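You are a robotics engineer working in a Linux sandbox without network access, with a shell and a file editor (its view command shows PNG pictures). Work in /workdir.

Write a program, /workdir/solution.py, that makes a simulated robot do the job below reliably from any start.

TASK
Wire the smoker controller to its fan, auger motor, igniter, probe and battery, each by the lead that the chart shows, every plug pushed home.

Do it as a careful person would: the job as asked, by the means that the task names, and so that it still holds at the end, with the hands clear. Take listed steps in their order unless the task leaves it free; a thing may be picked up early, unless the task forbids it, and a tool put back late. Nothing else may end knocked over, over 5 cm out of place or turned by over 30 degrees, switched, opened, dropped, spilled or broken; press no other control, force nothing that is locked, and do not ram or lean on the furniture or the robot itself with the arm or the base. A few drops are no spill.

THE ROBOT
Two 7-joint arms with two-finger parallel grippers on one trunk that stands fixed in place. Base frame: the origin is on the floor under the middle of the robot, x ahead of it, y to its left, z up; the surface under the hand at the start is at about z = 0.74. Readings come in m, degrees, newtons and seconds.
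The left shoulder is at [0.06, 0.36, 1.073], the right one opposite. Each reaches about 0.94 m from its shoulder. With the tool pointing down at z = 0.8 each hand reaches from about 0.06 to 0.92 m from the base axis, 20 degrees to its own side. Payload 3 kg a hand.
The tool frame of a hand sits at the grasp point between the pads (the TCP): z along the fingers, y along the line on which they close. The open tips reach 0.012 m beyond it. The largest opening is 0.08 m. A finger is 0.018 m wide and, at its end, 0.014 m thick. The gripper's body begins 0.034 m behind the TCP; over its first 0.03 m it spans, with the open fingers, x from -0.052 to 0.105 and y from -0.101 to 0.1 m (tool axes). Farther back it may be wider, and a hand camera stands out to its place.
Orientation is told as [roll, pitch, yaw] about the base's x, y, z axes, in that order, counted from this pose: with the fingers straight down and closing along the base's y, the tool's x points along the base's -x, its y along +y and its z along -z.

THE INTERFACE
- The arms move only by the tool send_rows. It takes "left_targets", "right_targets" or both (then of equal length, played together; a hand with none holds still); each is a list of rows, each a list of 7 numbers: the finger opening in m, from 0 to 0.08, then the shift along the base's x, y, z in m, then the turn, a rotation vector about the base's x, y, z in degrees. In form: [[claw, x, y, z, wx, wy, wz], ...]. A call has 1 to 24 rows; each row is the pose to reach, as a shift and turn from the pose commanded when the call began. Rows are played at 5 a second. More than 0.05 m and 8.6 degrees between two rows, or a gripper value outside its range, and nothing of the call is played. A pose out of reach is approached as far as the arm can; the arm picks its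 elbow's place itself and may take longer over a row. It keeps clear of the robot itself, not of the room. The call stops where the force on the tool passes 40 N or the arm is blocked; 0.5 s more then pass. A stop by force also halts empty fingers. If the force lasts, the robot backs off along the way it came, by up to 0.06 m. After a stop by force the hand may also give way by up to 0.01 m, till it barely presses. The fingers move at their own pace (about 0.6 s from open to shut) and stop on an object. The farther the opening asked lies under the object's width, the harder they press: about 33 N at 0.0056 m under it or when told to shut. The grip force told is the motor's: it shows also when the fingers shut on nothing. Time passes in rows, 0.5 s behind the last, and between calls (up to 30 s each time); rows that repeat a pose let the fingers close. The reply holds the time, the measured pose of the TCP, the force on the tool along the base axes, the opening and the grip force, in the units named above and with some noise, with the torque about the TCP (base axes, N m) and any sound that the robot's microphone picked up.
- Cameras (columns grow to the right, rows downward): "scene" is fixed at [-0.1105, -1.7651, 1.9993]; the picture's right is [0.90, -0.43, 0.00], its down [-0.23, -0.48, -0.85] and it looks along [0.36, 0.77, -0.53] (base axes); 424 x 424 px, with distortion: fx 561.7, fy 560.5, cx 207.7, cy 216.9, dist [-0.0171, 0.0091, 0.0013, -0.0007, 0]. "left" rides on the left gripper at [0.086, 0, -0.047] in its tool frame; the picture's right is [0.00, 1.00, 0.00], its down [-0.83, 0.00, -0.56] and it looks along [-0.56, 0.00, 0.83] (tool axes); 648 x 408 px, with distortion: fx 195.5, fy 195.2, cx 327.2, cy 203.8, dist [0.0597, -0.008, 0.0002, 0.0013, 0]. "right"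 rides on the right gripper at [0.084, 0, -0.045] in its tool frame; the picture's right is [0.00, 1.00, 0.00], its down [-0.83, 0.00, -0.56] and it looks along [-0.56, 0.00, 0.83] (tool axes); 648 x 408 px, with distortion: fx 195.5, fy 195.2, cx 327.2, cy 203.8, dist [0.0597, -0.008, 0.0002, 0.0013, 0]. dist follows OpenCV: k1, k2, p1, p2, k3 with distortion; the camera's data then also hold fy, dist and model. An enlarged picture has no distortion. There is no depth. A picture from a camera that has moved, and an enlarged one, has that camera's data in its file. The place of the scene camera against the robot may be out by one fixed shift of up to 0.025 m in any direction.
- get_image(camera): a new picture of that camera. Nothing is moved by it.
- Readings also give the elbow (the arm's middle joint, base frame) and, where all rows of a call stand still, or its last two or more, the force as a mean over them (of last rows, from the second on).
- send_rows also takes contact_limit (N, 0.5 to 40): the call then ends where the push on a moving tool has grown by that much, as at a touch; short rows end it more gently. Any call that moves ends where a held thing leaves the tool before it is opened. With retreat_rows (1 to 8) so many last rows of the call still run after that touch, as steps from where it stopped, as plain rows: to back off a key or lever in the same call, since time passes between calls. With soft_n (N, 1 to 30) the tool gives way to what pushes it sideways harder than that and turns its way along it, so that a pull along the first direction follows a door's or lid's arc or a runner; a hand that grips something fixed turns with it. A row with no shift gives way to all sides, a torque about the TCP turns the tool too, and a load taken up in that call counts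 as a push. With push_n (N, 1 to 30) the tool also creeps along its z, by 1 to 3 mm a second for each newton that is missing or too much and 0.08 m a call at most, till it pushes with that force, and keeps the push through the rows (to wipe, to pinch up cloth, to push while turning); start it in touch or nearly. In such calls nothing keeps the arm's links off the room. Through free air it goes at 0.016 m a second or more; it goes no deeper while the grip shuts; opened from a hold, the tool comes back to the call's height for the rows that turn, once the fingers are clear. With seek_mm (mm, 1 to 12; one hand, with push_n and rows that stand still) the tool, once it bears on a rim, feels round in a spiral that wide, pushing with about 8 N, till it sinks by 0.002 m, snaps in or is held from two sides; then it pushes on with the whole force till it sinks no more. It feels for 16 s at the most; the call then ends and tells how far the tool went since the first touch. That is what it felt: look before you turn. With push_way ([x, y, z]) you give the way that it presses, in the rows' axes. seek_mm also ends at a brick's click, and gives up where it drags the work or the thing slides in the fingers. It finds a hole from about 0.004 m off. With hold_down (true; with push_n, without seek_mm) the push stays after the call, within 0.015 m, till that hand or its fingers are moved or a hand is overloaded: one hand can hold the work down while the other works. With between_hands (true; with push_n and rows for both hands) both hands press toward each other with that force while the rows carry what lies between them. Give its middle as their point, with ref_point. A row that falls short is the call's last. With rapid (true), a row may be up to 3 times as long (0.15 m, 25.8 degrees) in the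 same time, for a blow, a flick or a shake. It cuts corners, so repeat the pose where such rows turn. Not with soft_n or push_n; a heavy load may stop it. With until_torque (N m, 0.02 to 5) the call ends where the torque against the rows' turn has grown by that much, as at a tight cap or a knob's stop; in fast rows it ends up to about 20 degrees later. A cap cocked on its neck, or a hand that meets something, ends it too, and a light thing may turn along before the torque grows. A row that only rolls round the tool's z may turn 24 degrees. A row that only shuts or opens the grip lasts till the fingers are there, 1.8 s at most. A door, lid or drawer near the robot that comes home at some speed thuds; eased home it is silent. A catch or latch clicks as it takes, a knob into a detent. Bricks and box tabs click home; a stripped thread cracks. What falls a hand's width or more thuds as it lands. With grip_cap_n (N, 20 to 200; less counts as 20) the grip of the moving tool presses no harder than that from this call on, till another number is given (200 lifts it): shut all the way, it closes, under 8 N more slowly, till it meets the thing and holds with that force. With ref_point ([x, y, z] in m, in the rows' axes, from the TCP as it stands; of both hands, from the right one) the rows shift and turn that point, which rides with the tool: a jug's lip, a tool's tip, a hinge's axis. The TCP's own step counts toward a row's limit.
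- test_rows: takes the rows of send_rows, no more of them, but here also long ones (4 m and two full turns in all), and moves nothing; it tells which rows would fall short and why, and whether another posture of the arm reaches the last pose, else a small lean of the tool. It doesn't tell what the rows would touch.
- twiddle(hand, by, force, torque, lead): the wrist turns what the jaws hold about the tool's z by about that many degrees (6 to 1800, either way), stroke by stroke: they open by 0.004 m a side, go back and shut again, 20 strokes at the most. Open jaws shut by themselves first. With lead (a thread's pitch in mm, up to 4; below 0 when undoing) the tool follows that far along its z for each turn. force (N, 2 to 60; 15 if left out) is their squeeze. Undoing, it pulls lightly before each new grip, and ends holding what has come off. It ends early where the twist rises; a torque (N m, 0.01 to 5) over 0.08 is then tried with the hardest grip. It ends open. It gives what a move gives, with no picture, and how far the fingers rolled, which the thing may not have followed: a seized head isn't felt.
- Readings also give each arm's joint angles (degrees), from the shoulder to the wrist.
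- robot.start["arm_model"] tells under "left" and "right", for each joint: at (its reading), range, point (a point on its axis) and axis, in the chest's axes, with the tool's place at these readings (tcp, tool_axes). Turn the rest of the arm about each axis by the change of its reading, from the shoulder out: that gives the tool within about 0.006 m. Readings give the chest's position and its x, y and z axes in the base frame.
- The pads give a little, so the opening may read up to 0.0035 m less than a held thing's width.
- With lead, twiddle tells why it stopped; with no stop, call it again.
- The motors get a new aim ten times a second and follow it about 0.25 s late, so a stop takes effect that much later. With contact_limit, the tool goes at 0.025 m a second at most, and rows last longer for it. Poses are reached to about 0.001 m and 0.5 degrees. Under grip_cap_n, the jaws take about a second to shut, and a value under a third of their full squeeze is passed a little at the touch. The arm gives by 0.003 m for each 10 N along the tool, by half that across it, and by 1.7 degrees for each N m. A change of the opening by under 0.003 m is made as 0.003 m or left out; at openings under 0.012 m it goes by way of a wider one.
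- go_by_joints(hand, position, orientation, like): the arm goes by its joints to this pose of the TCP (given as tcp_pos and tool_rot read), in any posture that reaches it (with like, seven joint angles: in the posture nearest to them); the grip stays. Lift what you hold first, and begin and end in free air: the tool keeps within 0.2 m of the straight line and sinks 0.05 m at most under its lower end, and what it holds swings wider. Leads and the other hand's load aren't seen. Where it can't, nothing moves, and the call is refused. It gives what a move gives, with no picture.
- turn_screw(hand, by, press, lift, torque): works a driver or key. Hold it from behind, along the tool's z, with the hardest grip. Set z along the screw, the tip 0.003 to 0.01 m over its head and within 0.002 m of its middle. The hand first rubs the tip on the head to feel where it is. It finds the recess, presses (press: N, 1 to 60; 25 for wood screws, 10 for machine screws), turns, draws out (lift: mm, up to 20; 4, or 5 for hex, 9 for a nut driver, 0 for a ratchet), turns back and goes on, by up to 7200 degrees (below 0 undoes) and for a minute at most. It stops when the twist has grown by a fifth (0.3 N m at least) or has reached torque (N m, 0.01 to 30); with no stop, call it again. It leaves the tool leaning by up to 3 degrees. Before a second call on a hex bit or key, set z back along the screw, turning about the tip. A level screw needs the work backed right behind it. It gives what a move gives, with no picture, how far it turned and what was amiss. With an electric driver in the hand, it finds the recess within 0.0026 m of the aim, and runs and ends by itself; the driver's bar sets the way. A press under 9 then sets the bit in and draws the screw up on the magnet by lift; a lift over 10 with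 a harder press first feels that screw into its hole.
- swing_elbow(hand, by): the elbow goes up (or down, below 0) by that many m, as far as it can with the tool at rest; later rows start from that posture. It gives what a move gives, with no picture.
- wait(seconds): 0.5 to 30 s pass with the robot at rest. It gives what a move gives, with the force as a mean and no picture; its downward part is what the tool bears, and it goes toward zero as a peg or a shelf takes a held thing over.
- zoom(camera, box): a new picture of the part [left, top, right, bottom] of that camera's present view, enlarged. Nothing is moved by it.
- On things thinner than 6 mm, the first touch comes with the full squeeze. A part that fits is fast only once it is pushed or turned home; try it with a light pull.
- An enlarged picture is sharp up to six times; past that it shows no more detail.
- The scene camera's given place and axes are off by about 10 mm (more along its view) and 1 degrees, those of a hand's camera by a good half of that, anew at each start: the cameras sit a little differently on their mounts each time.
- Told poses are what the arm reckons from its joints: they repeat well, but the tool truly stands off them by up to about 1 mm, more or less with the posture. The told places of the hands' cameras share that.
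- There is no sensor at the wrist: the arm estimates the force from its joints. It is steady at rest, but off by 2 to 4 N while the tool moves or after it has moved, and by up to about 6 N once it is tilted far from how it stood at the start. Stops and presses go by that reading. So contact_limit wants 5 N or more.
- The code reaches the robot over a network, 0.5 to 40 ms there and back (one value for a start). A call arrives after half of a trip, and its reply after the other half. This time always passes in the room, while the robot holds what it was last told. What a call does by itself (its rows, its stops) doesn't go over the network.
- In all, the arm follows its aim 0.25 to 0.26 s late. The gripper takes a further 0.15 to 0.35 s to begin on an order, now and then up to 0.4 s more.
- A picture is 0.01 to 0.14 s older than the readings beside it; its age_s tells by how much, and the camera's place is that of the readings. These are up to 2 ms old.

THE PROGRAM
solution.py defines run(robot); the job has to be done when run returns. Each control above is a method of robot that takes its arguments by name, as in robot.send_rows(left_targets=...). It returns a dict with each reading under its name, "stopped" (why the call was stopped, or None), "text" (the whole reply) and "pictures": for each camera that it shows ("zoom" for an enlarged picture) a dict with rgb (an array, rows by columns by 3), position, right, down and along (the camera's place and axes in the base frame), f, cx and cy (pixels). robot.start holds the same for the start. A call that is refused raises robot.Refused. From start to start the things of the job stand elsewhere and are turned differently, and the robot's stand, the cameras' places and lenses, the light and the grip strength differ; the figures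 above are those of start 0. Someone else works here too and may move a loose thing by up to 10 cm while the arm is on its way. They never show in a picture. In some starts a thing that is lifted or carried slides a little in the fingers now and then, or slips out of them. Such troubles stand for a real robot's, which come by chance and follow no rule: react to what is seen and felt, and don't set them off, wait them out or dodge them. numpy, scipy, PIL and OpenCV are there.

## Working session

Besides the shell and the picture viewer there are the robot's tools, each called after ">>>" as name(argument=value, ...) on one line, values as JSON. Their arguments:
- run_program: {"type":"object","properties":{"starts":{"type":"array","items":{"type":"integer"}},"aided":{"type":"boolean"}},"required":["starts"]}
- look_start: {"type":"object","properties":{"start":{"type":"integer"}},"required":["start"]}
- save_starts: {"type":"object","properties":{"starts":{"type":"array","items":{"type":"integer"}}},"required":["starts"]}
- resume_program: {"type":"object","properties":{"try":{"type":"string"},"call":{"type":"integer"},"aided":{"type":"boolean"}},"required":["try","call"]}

Start 0 reads:
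t: 0.0
left_tcp_pos: [0.4867, 0.1669, 1.0521]
left_tool_rot: [0.0, 0.0, 0.1]
left_wrist_force: [0.0, 0.0, 0.0]
left_wrist_torque: [0.0, 0.0, 0.0]
left_width: 0.08
left_gripper_force: 0.1
left_joint angles: [17.7, -12.3, 6.5, 135.3, 1.6, 57.0, 23.2]
left_elbow: [0.0691, 0.3469, 1.399]
right_tcp_pos: [0.5631, -0.3694, 1.1115]
right_tool_rot: [0.0, 0.0, 0.0]
right_wrist_force: [0.0, 0.0, 0.0]
right_wrist_torque: [0.0, 0.0, 0.0]
right_width: 0.08
right_gripper_force: 0.0
right_joint angles: [-1.0, -9.3, -0.1, 123.1, 0.0, 66.2, -1.1]
right_elbow: [0.09, -0.361, 1.3982]
chest position: [0.0001, 0.0, 1.0729]
chest axes: [[1.0, 0.0, 0.0], [0.0, 1.0, 0.0], [0.0, 0.0, 1.0]]
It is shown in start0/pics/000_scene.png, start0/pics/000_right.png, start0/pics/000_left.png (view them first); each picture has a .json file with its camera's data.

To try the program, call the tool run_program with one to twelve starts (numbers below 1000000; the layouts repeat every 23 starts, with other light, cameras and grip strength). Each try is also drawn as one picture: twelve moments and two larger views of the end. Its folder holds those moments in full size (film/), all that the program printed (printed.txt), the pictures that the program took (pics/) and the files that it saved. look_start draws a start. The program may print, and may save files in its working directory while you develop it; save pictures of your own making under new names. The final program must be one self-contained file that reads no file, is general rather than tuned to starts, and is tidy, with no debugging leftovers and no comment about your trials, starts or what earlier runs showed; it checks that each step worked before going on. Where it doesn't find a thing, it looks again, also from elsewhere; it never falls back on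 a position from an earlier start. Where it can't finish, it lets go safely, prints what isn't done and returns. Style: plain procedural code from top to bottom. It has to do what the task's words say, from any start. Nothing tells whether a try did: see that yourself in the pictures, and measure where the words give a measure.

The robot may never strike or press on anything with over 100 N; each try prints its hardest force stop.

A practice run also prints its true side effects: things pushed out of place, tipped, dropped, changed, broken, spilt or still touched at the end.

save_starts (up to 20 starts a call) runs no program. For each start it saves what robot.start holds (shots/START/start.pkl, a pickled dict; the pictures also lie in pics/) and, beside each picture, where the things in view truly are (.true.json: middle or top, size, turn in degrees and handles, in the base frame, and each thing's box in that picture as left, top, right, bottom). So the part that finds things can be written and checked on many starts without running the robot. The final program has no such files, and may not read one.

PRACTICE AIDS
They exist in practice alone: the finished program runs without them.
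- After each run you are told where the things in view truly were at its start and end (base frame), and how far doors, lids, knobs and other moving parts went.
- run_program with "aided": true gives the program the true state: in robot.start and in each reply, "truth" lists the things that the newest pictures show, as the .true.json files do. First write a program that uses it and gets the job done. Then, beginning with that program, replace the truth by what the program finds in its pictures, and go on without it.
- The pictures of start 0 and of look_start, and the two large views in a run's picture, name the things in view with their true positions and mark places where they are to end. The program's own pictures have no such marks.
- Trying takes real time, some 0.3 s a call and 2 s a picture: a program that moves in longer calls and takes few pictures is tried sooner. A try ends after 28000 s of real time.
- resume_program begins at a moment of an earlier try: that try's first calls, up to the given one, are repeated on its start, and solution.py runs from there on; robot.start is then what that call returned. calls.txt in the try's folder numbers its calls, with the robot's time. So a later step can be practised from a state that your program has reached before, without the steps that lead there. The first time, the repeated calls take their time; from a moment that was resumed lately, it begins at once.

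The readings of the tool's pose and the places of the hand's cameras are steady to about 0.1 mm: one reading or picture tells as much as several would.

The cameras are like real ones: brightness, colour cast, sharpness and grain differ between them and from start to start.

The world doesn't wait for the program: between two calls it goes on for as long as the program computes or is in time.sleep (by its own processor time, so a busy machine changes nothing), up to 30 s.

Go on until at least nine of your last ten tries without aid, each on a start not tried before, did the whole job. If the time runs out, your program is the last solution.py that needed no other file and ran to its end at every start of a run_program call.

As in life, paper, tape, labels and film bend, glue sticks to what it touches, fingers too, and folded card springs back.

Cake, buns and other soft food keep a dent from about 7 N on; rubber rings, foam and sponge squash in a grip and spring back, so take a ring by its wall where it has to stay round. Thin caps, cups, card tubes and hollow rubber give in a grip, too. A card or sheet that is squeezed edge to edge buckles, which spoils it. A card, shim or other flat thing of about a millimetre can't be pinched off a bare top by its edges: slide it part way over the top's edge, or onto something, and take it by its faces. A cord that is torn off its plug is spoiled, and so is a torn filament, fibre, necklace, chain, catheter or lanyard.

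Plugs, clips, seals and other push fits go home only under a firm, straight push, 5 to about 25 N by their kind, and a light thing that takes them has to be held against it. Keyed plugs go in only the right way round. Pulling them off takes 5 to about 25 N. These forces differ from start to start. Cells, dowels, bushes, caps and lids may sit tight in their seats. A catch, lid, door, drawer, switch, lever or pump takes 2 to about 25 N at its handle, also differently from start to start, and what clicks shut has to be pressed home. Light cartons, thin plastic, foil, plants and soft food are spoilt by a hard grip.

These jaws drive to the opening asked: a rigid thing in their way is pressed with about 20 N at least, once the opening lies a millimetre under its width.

```bash
cd /workdir && ls -laR . | head -50 && cat start0/pics/*.json; nproc; free -g
```

```text
.:
total 16
drwxr-xr-x  4 agent agent 4096 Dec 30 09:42 .
drwxr-xr-x 22 root  root  4096 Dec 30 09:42 ..
drwxr-xr-x  2 agent agent 4096 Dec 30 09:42 pics
drwxr-xr-x  3 agent agent 4096 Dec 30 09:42 start0

./pics:
total 8
drwxr-xr-x 2 agent agent 4096 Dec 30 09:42 .
drwxr-xr-x 4 agent agent 4096 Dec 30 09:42 ..

./start0:
total 12
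drwxr-xr-x 3 agent agent 4096 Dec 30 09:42 .
drwxr-xr-x 4 agent agent 4096 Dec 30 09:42 ..
drwxr-xr-x 2 agent agent 4096 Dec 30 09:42 pics

./start0/pics:
total 964
drwxr-xr-x 2 agent agent   4096 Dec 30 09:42 .
drwxr-xr-x 3 agent agent   4096 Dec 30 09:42 ..
-rw-r--r-- 1 agent agent    270 Jan  1  1970 000_left.json
-rw-r--r-- 1 agent agent 352390 Jan  1  1970 000_left.png
-rw-r--r-- 1 agent agent    272 Jan  1  1970 000_right.json
-rw-r--r-- 1 agent agent 323161 Jan  1  1970 000_right.png
-rw-r--r-- 1 agent agent    279 Jan  1  1970 000_scene.json
-rw-r--r-- 1 agent agent 282727 Jan  1  1970 000_scene.png
{"position": [0.4012, 0.1666, 1.1008], "right": [-0.0009, 1.0, -0.0007], "down": [0.8269, 0.0012, 0.5623], "along": [0.5623, -0.0, -0.8269], "f": 195.5, "cx": 327.2, "cy": 203.8, "fy": 195.2, "dist": [0.0597, -0.008, 0.0002, 0.0013, 0], "model": "radial", "age_s": 0.03}{"position": [0.4788, -0.3683, 1.1552], "right": [0.0002, 1.0, -0.0009], "down": [0.8271, 0.0003, 0.562], "along": [0.562, -0.0009, -0.8272], "f": 195.5, "cx": 327.2, "cy": 203.8, "fy": 195.2, "dist": [0.0597, -0.008, 0.0002, 0.0013, 0], "model": "radial", "age_s": 0.038}{"position": [-0.1105, -1.7651, 1.9993], "right": [0.9029, -0.4298, 0.0], "down": [-0.2271, -0.4772, -0.8489], "along": [0.3648, 0.7665, -0.5285], "f": 561.7, "cx": 207.7, "cy": 216.9, "fy": 560.5, "dist": [-0.0171, 0.0091, 0.0013, -0.0007, 0], "model": "radial", "age_s": 0.109}2
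               total        used        free      shared  buff/cache   available
Mem:               3           0           3           0           0           3
Swap:              0           0           0
```

View /workdir/start0/pics/000_scene.png

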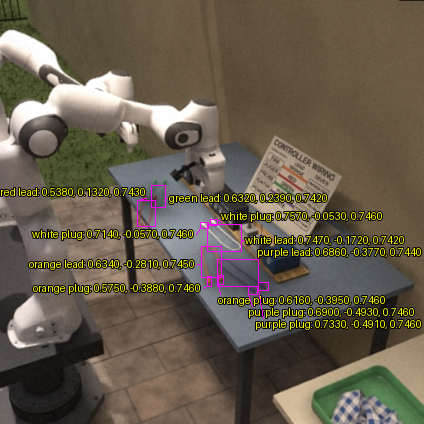

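View /workdir/start0/pics/000_right.png

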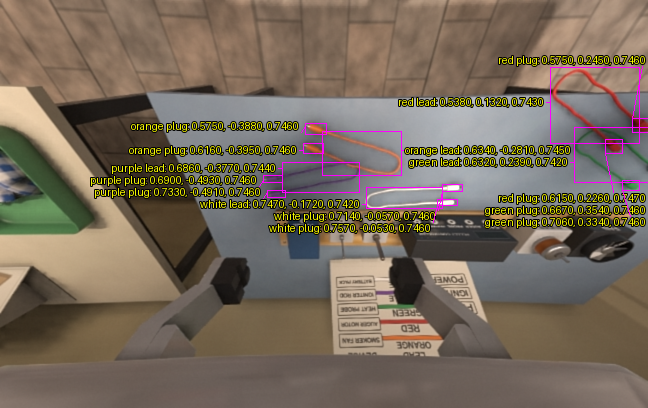

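View /workdir/start0/pics/000_left.png

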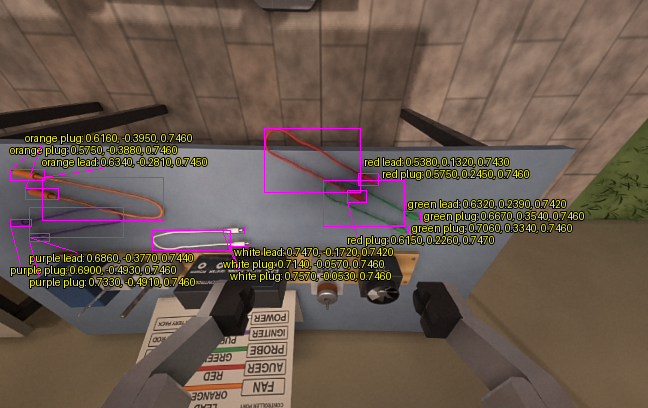

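>>> save_starts(starts=[0,1,2,3,4,5,6,7,8,9,10,11,12,13,14,15,16,17,18,19])

```text
shots/0: start.pkl, pics/000_scene.true.json, pics/000_right.true.json, pics/000_left.true.json
shots/1: start.pkl, pics/000_scene.true.json, pics/000_right.true.json, pics/000_left.true.json
shots/2: start.pkl, pics/000_scene.true.json, pics/000_right.true.json, pics/000_left.true.json
shots/3: start.pkl, pics/000_scene.true.json, pics/000_right.true.json, pics/000_left.true.json
shots/4: start.pkl, pics/000_scene.true.json, pics/000_right.true.json, pics/000_left.true.json
shots/5: start.pkl, pics/000_scene.true.json, pics/000_right.true.json, pics/000_left.true.json
shots/6: start.pkl, pics/000_scene.true.json, pics/000_right.true.json, pics/000_left.true.json
shots/7: start.pkl, pics/000_scene.true.json, pics/000_right.true.json, pics/000_left.true.json
shots/8: start.pkl, pics/000_scene.true.json, pics/000_right.true.json, pics/000_left.true.json
shots/9: start.pkl, pics/000_scene.true.json, pics/000_right.true.json, pics/000_left.true.json
shots/10: start.pkl, pics/000_scene.true.json, pics/000_right.true.json, pics/000_left.true.json
shots/11: start.pkl, pics/000_scene.true.json, pics/000_right.true.json, pics/000_left.true.json
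shots/12: start.pkl, pics/000_scene.true.json, pics/000_right.true.json, pics/000_left.true.json
shots/13: start.pkl, pics/000_scene.true.json, pics/000_right.true.json, pics/000_left.true.json
shots/14: start.pkl, pics/000_scene.true.json, pics/000_right.true.json, pics/000_left.true.json
shots/15: start.pkl, pics/000_scene.true.json, pics/000_right.true.json, pics/000_left.true.json
shots/16: start.pkl, pics/000_scene.true.json, pics/000_right.true.json, pics/000_left.true.json
shots/17: start.pkl, pics/000_scene.true.json, pics/000_right.true.json, pics/000_left.true.json
shots/18: start.pkl, pics/000_scene.true.json, pics/000_right.true.json, pics/000_left.true.json
shots/19: start.pkl, pics/000_scene.true.json, pics/000_right.true.json, pics/000_left.true.json
```

>>> look_start(start=1)

```text
t: 0.0
left_tcp_pos: [0.6302, 0.295, 1.0679]
left_tool_rot: [0.0, 0.0, 0.0]
left_wrist_force: [0.0, 0.0, 0.0]
left_wrist_torque: [0.0, 0.0, 0.0]
left_width: 0.08
left_gripper_force: 0.1
left_joint angles: [3.8, 4.6, 2.8, 113.2, -0.3, 62.2, 6.7]
left_elbow: [0.1669, 0.3487, 1.381]
right_tcp_pos: [0.6231, -0.1905, 1.1166]
right_tool_rot: [0.0, 0.0, 0.0]
right_wrist_force: [0.0, 0.0, 0.0]
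right_wrist_torque: [0.0, 0.0, 0.0]
right_width: 0.08
right_gripper_force: 0.0
right_joint angles: [12.0, 5.3, 5.0, 105.1, -0.5, 69.6, 17.1]
right_elbow: [0.1672, -0.33, 1.38]
chest position: [-0.0001, 0.0001, 1.0731]
chest axes: [[1.0, 0.0, 0.0], [0.0, 1.0, 0.0], [0.0, 0.0, 1.0]]
pictures: runs/002_start1/pics/000_scene.png, runs/002_start1/pics/000_right.png, runs/002_start1/pics/000_left.png
```

>>> save_starts(starts=[20,21,22,23,24,25,46,47])

```text
shots/20: start.pkl, pics/000_scene.true.json, pics/000_right.true.json, pics/000_left.true.json
shots/21: start.pkl, pics/000_scene.true.json, pics/000_right.true.json, pics/000_left.true.json
shots/22: start.pkl, pics/000_scene.true.json, pics/000_right.true.json, pics/000_left.true.json
shots/23: start.pkl, pics/000_scene.true.json, pics/000_right.true.json, pics/000_left.true.json
shots/24: start.pkl, pics/000_scene.true.json, pics/000_right.true.json, pics/000_left.true.json
shots/25: start.pkl, pics/000_scene.true.json, pics/000_right.true.json, pics/000_left.true.json
shots/46: start.pkl, pics/000_scene.true.json, pics/000_right.true.json, pics/000_left.true.json
shots/47: start.pkl, pics/000_scene.true.json, pics/000_right.true.json, pics/000_left.true.json
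```

```bash
cd /workdir && cat shots/0/pics/000_left.true.json; echo; cat shots/0/pics/000_scene.true.json; echo; python3 -c "
import pickle
d=pickle.load(open('shots/0/start.pkl','rb'))
for k,v in d.items():
    if k=='pictures':
        for c,p in v.items():
            print(c,{a:(b if a!='rgb' else b.shape) for a,b in p.items()})
    else: print(k,':',v)
"; python3 -V; pip list 2>/dev/null
```

```text
{"time_s": 0.0, "things": [{"name": "orange lead", "centre": [0.634, -0.281, 0.745], "corners": [[0.642, -0.198, 0.743], [0.581, -0.368, 0.746], [0.624, -0.376, 0.746], [0.673, -0.207, 0.747]], "top_z": 0.75, "box": [42, 177, 163, 220]}, {"name": "orange plug", "centre": [0.575, -0.388, 0.746], "size": [0.013, 0.013, 0.046], "yaw": 162.0, "tilt": 90, "foot_top_z": [0.739, 0.754], "box": [10, 169, 44, 180]}, {"name": "orange plug", "centre": [0.616, -0.395, 0.746], "size": [0.013, 0.013, 0.046], "yaw": 156.0, "tilt": 90, "foot_top_z": [0.739, 0.754], "box": [25, 188, 58, 199]}, {"name": "red lead", "centre": [0.538, 0.132, 0.743], "corners": [[0.565, 0.227, 0.746], [0.485, 0.068, 0.736], [0.518, 0.052, 0.742], [0.605, 0.208, 0.748]], "top_z": 0.748, "box": [264, 128, 360, 192]}, {"name": "red plug", "centre": [0.575, 0.245, 0.746], "size": [0.013, 0.013, 0.046], "yaw": -29.0, "tilt": 90, "foot_top_z": [0.739, 0.754], "box": [358, 173, 378, 185]}, {"name": "red plug", "centre": [0.615, 0.226, 0.747], "size": [0.013, 0.013, 0.046], "yaw": -45.0, "tilt": 88, "foot_top_z": [0.739, 0.755], "box": [347, 190, 366, 202]}, {"name": "purple lead", "centre": [0.686, -0.377, 0.744], "corners": [[0.684, -0.293, 0.742], [0.652, -0.301, 0.745], [0.686, -0.473, 0.746], [0.728, -0.471, 0.746]], "top_z": 0.749, "box": [29, 207, 123, 237]}, {"name": "purple plug", "centre": [0.69, -0.493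, 0.746], "size": [0.013, 0.013, 0.046], "yaw": 11.0, "tilt": 90, "foot_top_z": [0.739, 0.754], "box": [10, 219, 31, 226]}, {"name": "purple plug", "centre": [0.733, -0.491, 0.746], "size": [0.013, 0.013, 0.046], "yaw": 14.0, "tilt": 90, "foot_top_z": [0.739, 0.754], "box": [29, 233, 49, 241]}, {"name": "green lead", "centre": [0.632, 0.239, 0.742], "corners": [[0.657, 0.336, 0.746], [0.583, 0.173, 0.742], [0.611, 0.158, 0.742], [0.696, 0.315, 0.746]], "top_z": 0.746, "box": [323, 180, 404, 226]}, {"name": "green plug", "centre": [0.667, 0.354, 0.746], "size": [0.013, 0.013, 0.046], "yaw": 14.0, "tilt": 90, "foot_top_z": [0.74, 0.753], "box": [403, 211, 420, 221]}, {"name": "green plug", "centre": [0.706, 0.334, 0.746], "size": [0.013, 0.013, 0.046], "yaw": 57.0, "tilt": 90, "foot_top_z": [0.74, 0.753], "box": [391, 225, 408, 233]}, {"name": "white lead", "centre": [0.747, -0.172, 0.742], "corners": [[0.759, -0.073, 0.746], [0.716, -0.077, 0.746], [0.742, -0.254, 0.742], [0.774, -0.251, 0.742]], "top_z": 0.746, "box": [152, 230, 230, 250]}, {"name": "white plug", "centre": [0.714, -0.057, 0.746], "size": [0.013, 0.013, 0.046], "yaw": 59.0, "tilt": 90, "foot_top_z": [0.74, 0.753], "box": [223, 227, 244, 233]}, {"name": "white plug", "centre": [0.757, -0.053, 0.746], "size": [0.013, 0.013, 0.046], "yaw": 26.0, "tilt": 90, "foot_top_z": [0.74, 0.753], "box": [230, 241, 249, 246]}]}
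{"time_s": 0.0, "things": [{"name": "orange lead", "centre": [0.634, -0.281, 0.745], "corners": [[0.642, -0.198, 0.743], [0.581, -0.368, 0.746], [0.624, -0.376, 0.746], [0.673, -0.207, 0.747]], "top_z": 0.75, "box": [201, 246, 221, 277]}, {"name": "orange plug", "centre": [0.575, -0.388, 0.746], "size": [0.013, 0.013, 0.046], "yaw": 162.0, "tilt": 90, "foot_top_z": [0.739, 0.754], "box": [207, 276, 211, 286]}, {"name": "orange plug", "centre": [0.616, -0.395, 0.746], "size": [0.013, 0.013, 0.046], "yaw": 156.0, "tilt": 90, "foot_top_z": [0.739, 0.754], "box": [218, 275, 223, 284]}, {"name": "red lead", "centre": [0.538, 0.132, 0.743], "corners": [[0.565, 0.227, 0.746], [0.485, 0.068, 0.736], [0.518, 0.052, 0.742], [0.605, 0.208, 0.748]], "top_z": 0.748, "box": [137, 200, 155, 226]}, {"name": "red plug", "centre": [0.575, 0.245, 0.746], "size": [0.013, 0.013, 0.046], "yaw": -29.0, "tilt": 90, "foot_top_z": [0.739, 0.754]}, {"name": "red plug", "centre": [0.615, 0.226, 0.747], "size": [0.013, 0.013, 0.046], "yaw": -45.0, "tilt": 88, "foot_top_z": [0.739, 0.755]}, {"name": "purple lead", "centre": [0.686, -0.377, 0.744], "corners": [[0.684, -0.293, 0.742], [0.652, -0.301, 0.745], [0.686, -0.473, 0.746], [0.728, -0.471, 0.746]], "top_z": 0.749, "box": [217, 259, 258, 286]}, {"name": "purple plug", "centre": [0.69, -0.493, 0.746], "size": [0.013, 0.013, 0.046], "yaw": 11.0, "tilt": 90, "foot_top_z": [0.739, 0.754], "box": [248, 286, 257, 294]}, {"name": "purple plug", "centre": [0.733, -0.491, 0.746], "size": [0.013, 0.013, 0.046], "yaw": 14.0, "tilt": 90, "foot_top_z": [0.739, 0.754], "box": [258, 282, 268, 290]}, {"name": "green lead", "centre": [0.632, 0.239, 0.742], "corners": [[0.657, 0.336, 0.746], [0.583, 0.173, 0.742], [0.611, 0.158, 0.742], [0.696, 0.315, 0.746]], "top_z":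 0.746, "box": [151, 185, 165, 207]}, {"name": "green plug", "centre": [0.667, 0.354, 0.746], "size": [0.013, 0.013, 0.046], "yaw": 14.0, "tilt": 90, "foot_top_z": [0.74, 0.753]}, {"name": "green plug", "centre": [0.706, 0.334, 0.746], "size": [0.013, 0.013, 0.046], "yaw": 57.0, "tilt": 90, "foot_top_z": [0.74, 0.753]}, {"name": "white lead", "centre": [0.747, -0.172, 0.742], "corners": [[0.759, -0.073, 0.746], [0.716, -0.077, 0.746], [0.742, -0.254, 0.742], [0.774, -0.251, 0.742]], "top_z": 0.746, "box": [207, 224, 241, 251]}, {"name": "white plug", "centre": [0.714, -0.057, 0.746], "size": [0.013, 0.013, 0.046], "yaw": 59.0, "tilt": 90, "foot_top_z": [0.74, 0.753], "box": [200, 222, 208, 228]}, {"name": "white plug", "centre": [0.757, -0.053, 0.746], "size": [0.013, 0.013, 0.046], "yaw": 26.0, "tilt": 90, "foot_top_z": [0.74, 0.753], "box": [210, 219, 217, 225]}]}
stopped : None
text : t: 0.0
left_tcp_pos: [0.4867, 0.1669, 1.0521]
left_tool_rot: [0.0, 0.0, 0.1]
left_wrist_force: [0.0, 0.0, 0.0]
left_wrist_torque: [0.0, 0.0, 0.0]
left_width: 0.08
left_gripper_force: 0.1
left_joint angles: [17.7, -12.3, 6.5, 135.3, 1.6, 57.0, 23.2]
left_elbow: [0.0691, 0.3469, 1.399]
right_tcp_pos: [0.5631, -0.3694, 1.1115]
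right_tool_rot: [0.0, 0.0, 0.0]
right_wrist_force: [0.0, 0.0, 0.0]
right_wrist_torque: [0.0, 0.0, 0.0]
right_width: 0.08
right_gripper_force: 0.0
right_joint angles: [-1.0, -9.3, -0.1, 123.1, 0.0, 66.2, -1.1]
right_elbow: [0.09, -0.361, 1.3982]
chest position: [0.0001, 0.0, 1.0729]
chest axes: [[1.0, 0.0, 0.0], [0.0, 1.0, 0.0], [0.0, 0.0, 1.0]]
t : 0.0
left_tcp_pos : [0.4867, 0.1669, 1.0521]
left_tool_rot : [0.0, 0.0, 0.1]
left_wrist_force : [0.0, 0.0, 0.0]
left_wrist_torque : [0.0, 0.0, 0.0]
left_width : 0.08
left_gripper_force : 0.1
left_joint angles : [17.7, -12.3, 6.5, 135.3, 1.6, 57.0, 23.2]
left_elbow : [0.0691, 0.3469, 1.399]
right_tcp_pos : [0.5631, -0.3694, 1.1115]
right_tool_rot : [0.0, 0.0, 0.0]
right_wrist_force : [0.0, 0.0, 0.0]
right_wrist_torque : [0.0, 0.0, 0.0]
right_width : 0.08
right_gripper_force : 0.0
right_joint angles : [-1.0, -9.3, -0.1, 123.1, 0.0, 66.2, -1.1]
right_elbow : [0.09, -0.361, 1.3982]
chest position : [0.0001, 0.0, 1.0729]
chest axes : [[1.0, 0.0, 0.0], [0.0, 1.0, 0.0], [0.0, 0.0, 1.0]]
scene {'position': array([-0.1105, -1.7651,  1.9993]), 'right': array([ 0.9029, -0.4298,  0.    ]), 'down': array([-0.2271, -0.4772, -0.8489]), 'along': array([ 0.3648,  0.7665, -0.5285]), 'f': 561.7, 'cx': 207.7, 'cy': 216.9, 'fy': 560.5, 'dist': array([-0.0171,  0.0091,  0.0013, -0.0007,  0.    ]), 'model': 'radial', 'age_s': 0.109, 'rgb': (424, 424, 3)}
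right {'position': array([ 0.4788, -0.3683,  1.1552]), 'right': array([ 2.e-04,  1.e+00, -9.e-04]), 'down': array([8.271e-01, 3.000e-04, 5.620e-01]), 'along': array([ 0.562 , -0.0009, -0.8272]), 'f': 195.5, 'cx': 327.2, 'cy': 203.8, 'fy': 195.2, 'dist': array([ 0.0597, -0.008 ,  0.0002,  0.0013,  0.    ]), 'model': 'radial', 'age_s': 0.038, 'rgb': (408, 648, 3)}
left {'position': array([0.4012, 0.1666, 1.1008]), 'right': array([-9.e-04,  1.e+00, -7.e-04]), 'down': array([0.8269, 0.0012, 0.5623]), 'along': array([ 0.5623, -0.    , -0.8269]), 'f': 195.5, 'cx': 327.2, 'cy': 203.8, 'fy': 195.2, 'dist': array([ 0.0597, -0.008 ,  0.0002,  0.0013,  0.    ]), 'model': 'radial', 'age_s': 0.03, 'rgb': (408, 648, 3)}
arm_model : {'left': {'at': [17.66, -12.34, 6.45, 135.32, 1.63, 56.97, 23.18], 'range': [[-164.0, 164.0], [-99.0, 99.0], [-164.0, 164.0], [6.0, 174.0], [-164.0, 164.0], [-33.0, 179.0], [-209.0, 119.0]], 'point': [[0.06, 0.36, 0.0], [0.06, 0.36, 0.0], [-0.0043, 0.3805, 0.3087], [0.0692, 0.3474, 0.3262], [0.4058, 0.2014, 0.1859], [0.4058, 0.2014, 0.1859], [0.4867, 0.167, 0.0789]], 'axis': [[0.0, 0.0, -1.0], [0.3033, 0.9529, 0.0], [0.2036, -0.0648, -0.9769], [0.406, 0.9135, 0.024], [-0.7712, 0.3284, 0.5453], [0.3919, 0.92, 0.0001], [0.0002, -0.0002, 1.0]], 'slides': [False, False, False, False, False, False, False], 'tcp': [0.4867, 0.167, -0.0211], 'tool_axes': [[-1.0, -0.0018, 0.0002], [-0.0018, 1.0, 0.0002], [-0.0002, 0.0002, -1.0]]}, 'right': {'at': [-0.96, -9.27, -0.11, 123.11, -0.03, 66.19, -1.09], 'range': [[-164.0, 164.0], [-99.0, 99.0], [-164.0, 164.0], [6.0, 174.0], [-164.0, 164.0], [-33.0, 179.0], [-209.0, 119.0]], 'point': [[0.06, -0.36, 0.0], [0.06, -0.36, 0.0], [0.0091, -0.3591, 0.3119], [0.0905, -0.3607, 0.3252], [0.475, -0.3678, 0.2455], [0.475, -0.3678, 0.2455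], [0.563, -0.3695, 0.1384]], 'axis': [[0.0, 0.0, 1.0], [0.0167, 0.9999, 0.0], [-0.1611, 0.0027, 0.9869], [0.0187, 0.9998, 0.0003], [0.9146, -0.017, -0.4041], [0.0185, 0.9998, -0.0002], [-0.0004, -0.0001, -1.0]], 'slides': [False, False, False, False, False, False, False], 'tcp': [0.5629, -0.3695, 0.0384], 'tool_axes': [[-1.0, -0.0004, 0.0004], [-0.0004, 1.0, -0.0001], [-0.0004, -0.0001, -1.0]]}}
Python 3.13.15
```

```bash
cd /workdir && mkdir -p tmp && cat > tmp/mont.py <<'E'
import pickle,cv2,numpy as np
def load(s): return pickle.load(open(f'/workdir/shots/{s}/start.pkl','rb'))
for part,rng in enumerate([range(0,12),range(12,24)]):
    ims=[]
    for s in rng:
        d=load(s); im=d['pictures']['scene']['rgb'].copy()
        cv2.putText(im,str(s),(5,25),0,0.8,(255,255,0),2)
        ims.append(im)
    print([i.shape for i in ims])
    ims=[cv2.resize(i,(424,424)) for i in ims]
    m=np.vstack([np.hstack(ims[i*4:i*4+4]) for i in range(3)])
    cv2.imwrite(f'/workdir/tmp/scene{part}.png',m[...,::-1])
for part in range(4):
    ims=[]
    for s in range(part*6,part*6+6):
        d=load(s)
        row=[]
        for c in('right','left'):
            im=d['pictures'][c]['rgb'].copy()
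            im=cv2.resize(im,(648,408))[::-1,::-1].copy()
            cv2.putText(im,f'{s} {c}',(5,25),0,0.8,(255,255,0),2)
            row.append(im[:330])
        ims.append(np.hstack(row[::-1]))
    cv2.imwrite(f'/workdir/tmp/hand{part}.png',np.vstack(ims)[...,::-1])
E
python3 tmp/mont.py; python3 -c "import cv2,scipy,numpy,PIL;print(cv2.__version__,scipy.__version__,numpy.__version__,PIL.__version__)"; python3 -c "import torch" ; python3 -c "import sklearn"; python3 -c "import matplotlib"; python3 -c "import mujoco"; which gcc g++ tesseract; fc-list | head
```

```text
[(424, 424, 3), (424, 424, 3), (424, 424, 3), (424, 424, 3), (424, 424, 3), (424, 424, 3), (424, 424, 3), (424, 424, 3), (424, 424, 3), (424, 424, 3), (424, 424, 3), (424, 424, 3)]
[(424, 424, 3), (424, 424, 3), (424, 424, 3), (424, 424, 3), (424, 424, 3), (424, 424, 3), (424, 424, 3), (424, 424, 3), (424, 424, 3), (424, 424, 3), (424, 424, 3), (424, 424, 3)]
4.12.0 1.16.1 2.3.5 12.3.0Traceback (most recent call last):
  File "<string>", line 1, in <module>
    import torch
ModuleNotFoundError: No module named 'torch'
Traceback (most recent call last):
  File "<string>", line 1, in <module>
    import sklearn
ModuleNotFoundError: No module named 'sklearn'
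Traceback (most recent call last):
  File "<string>", line 1, in <module>
    import matplotlib
ModuleNotFoundError: No module named 'matplotlib'
which: no gcc in (/usr/local/sbin:/usr/local/bin:/usr/sbin:/usr/bin:/sbin:/bin)
which: no g++ in (/usr/local/sbin:/usr/local/bin:/usr/sbin:/usr/bin:/sbin:/bin)
which: no tesseract in (/usr/local/sbin:/usr/local/bin:/usr/sbin:/usr/bin:/sbin:/bin)
bash: fc-list: command not found
```

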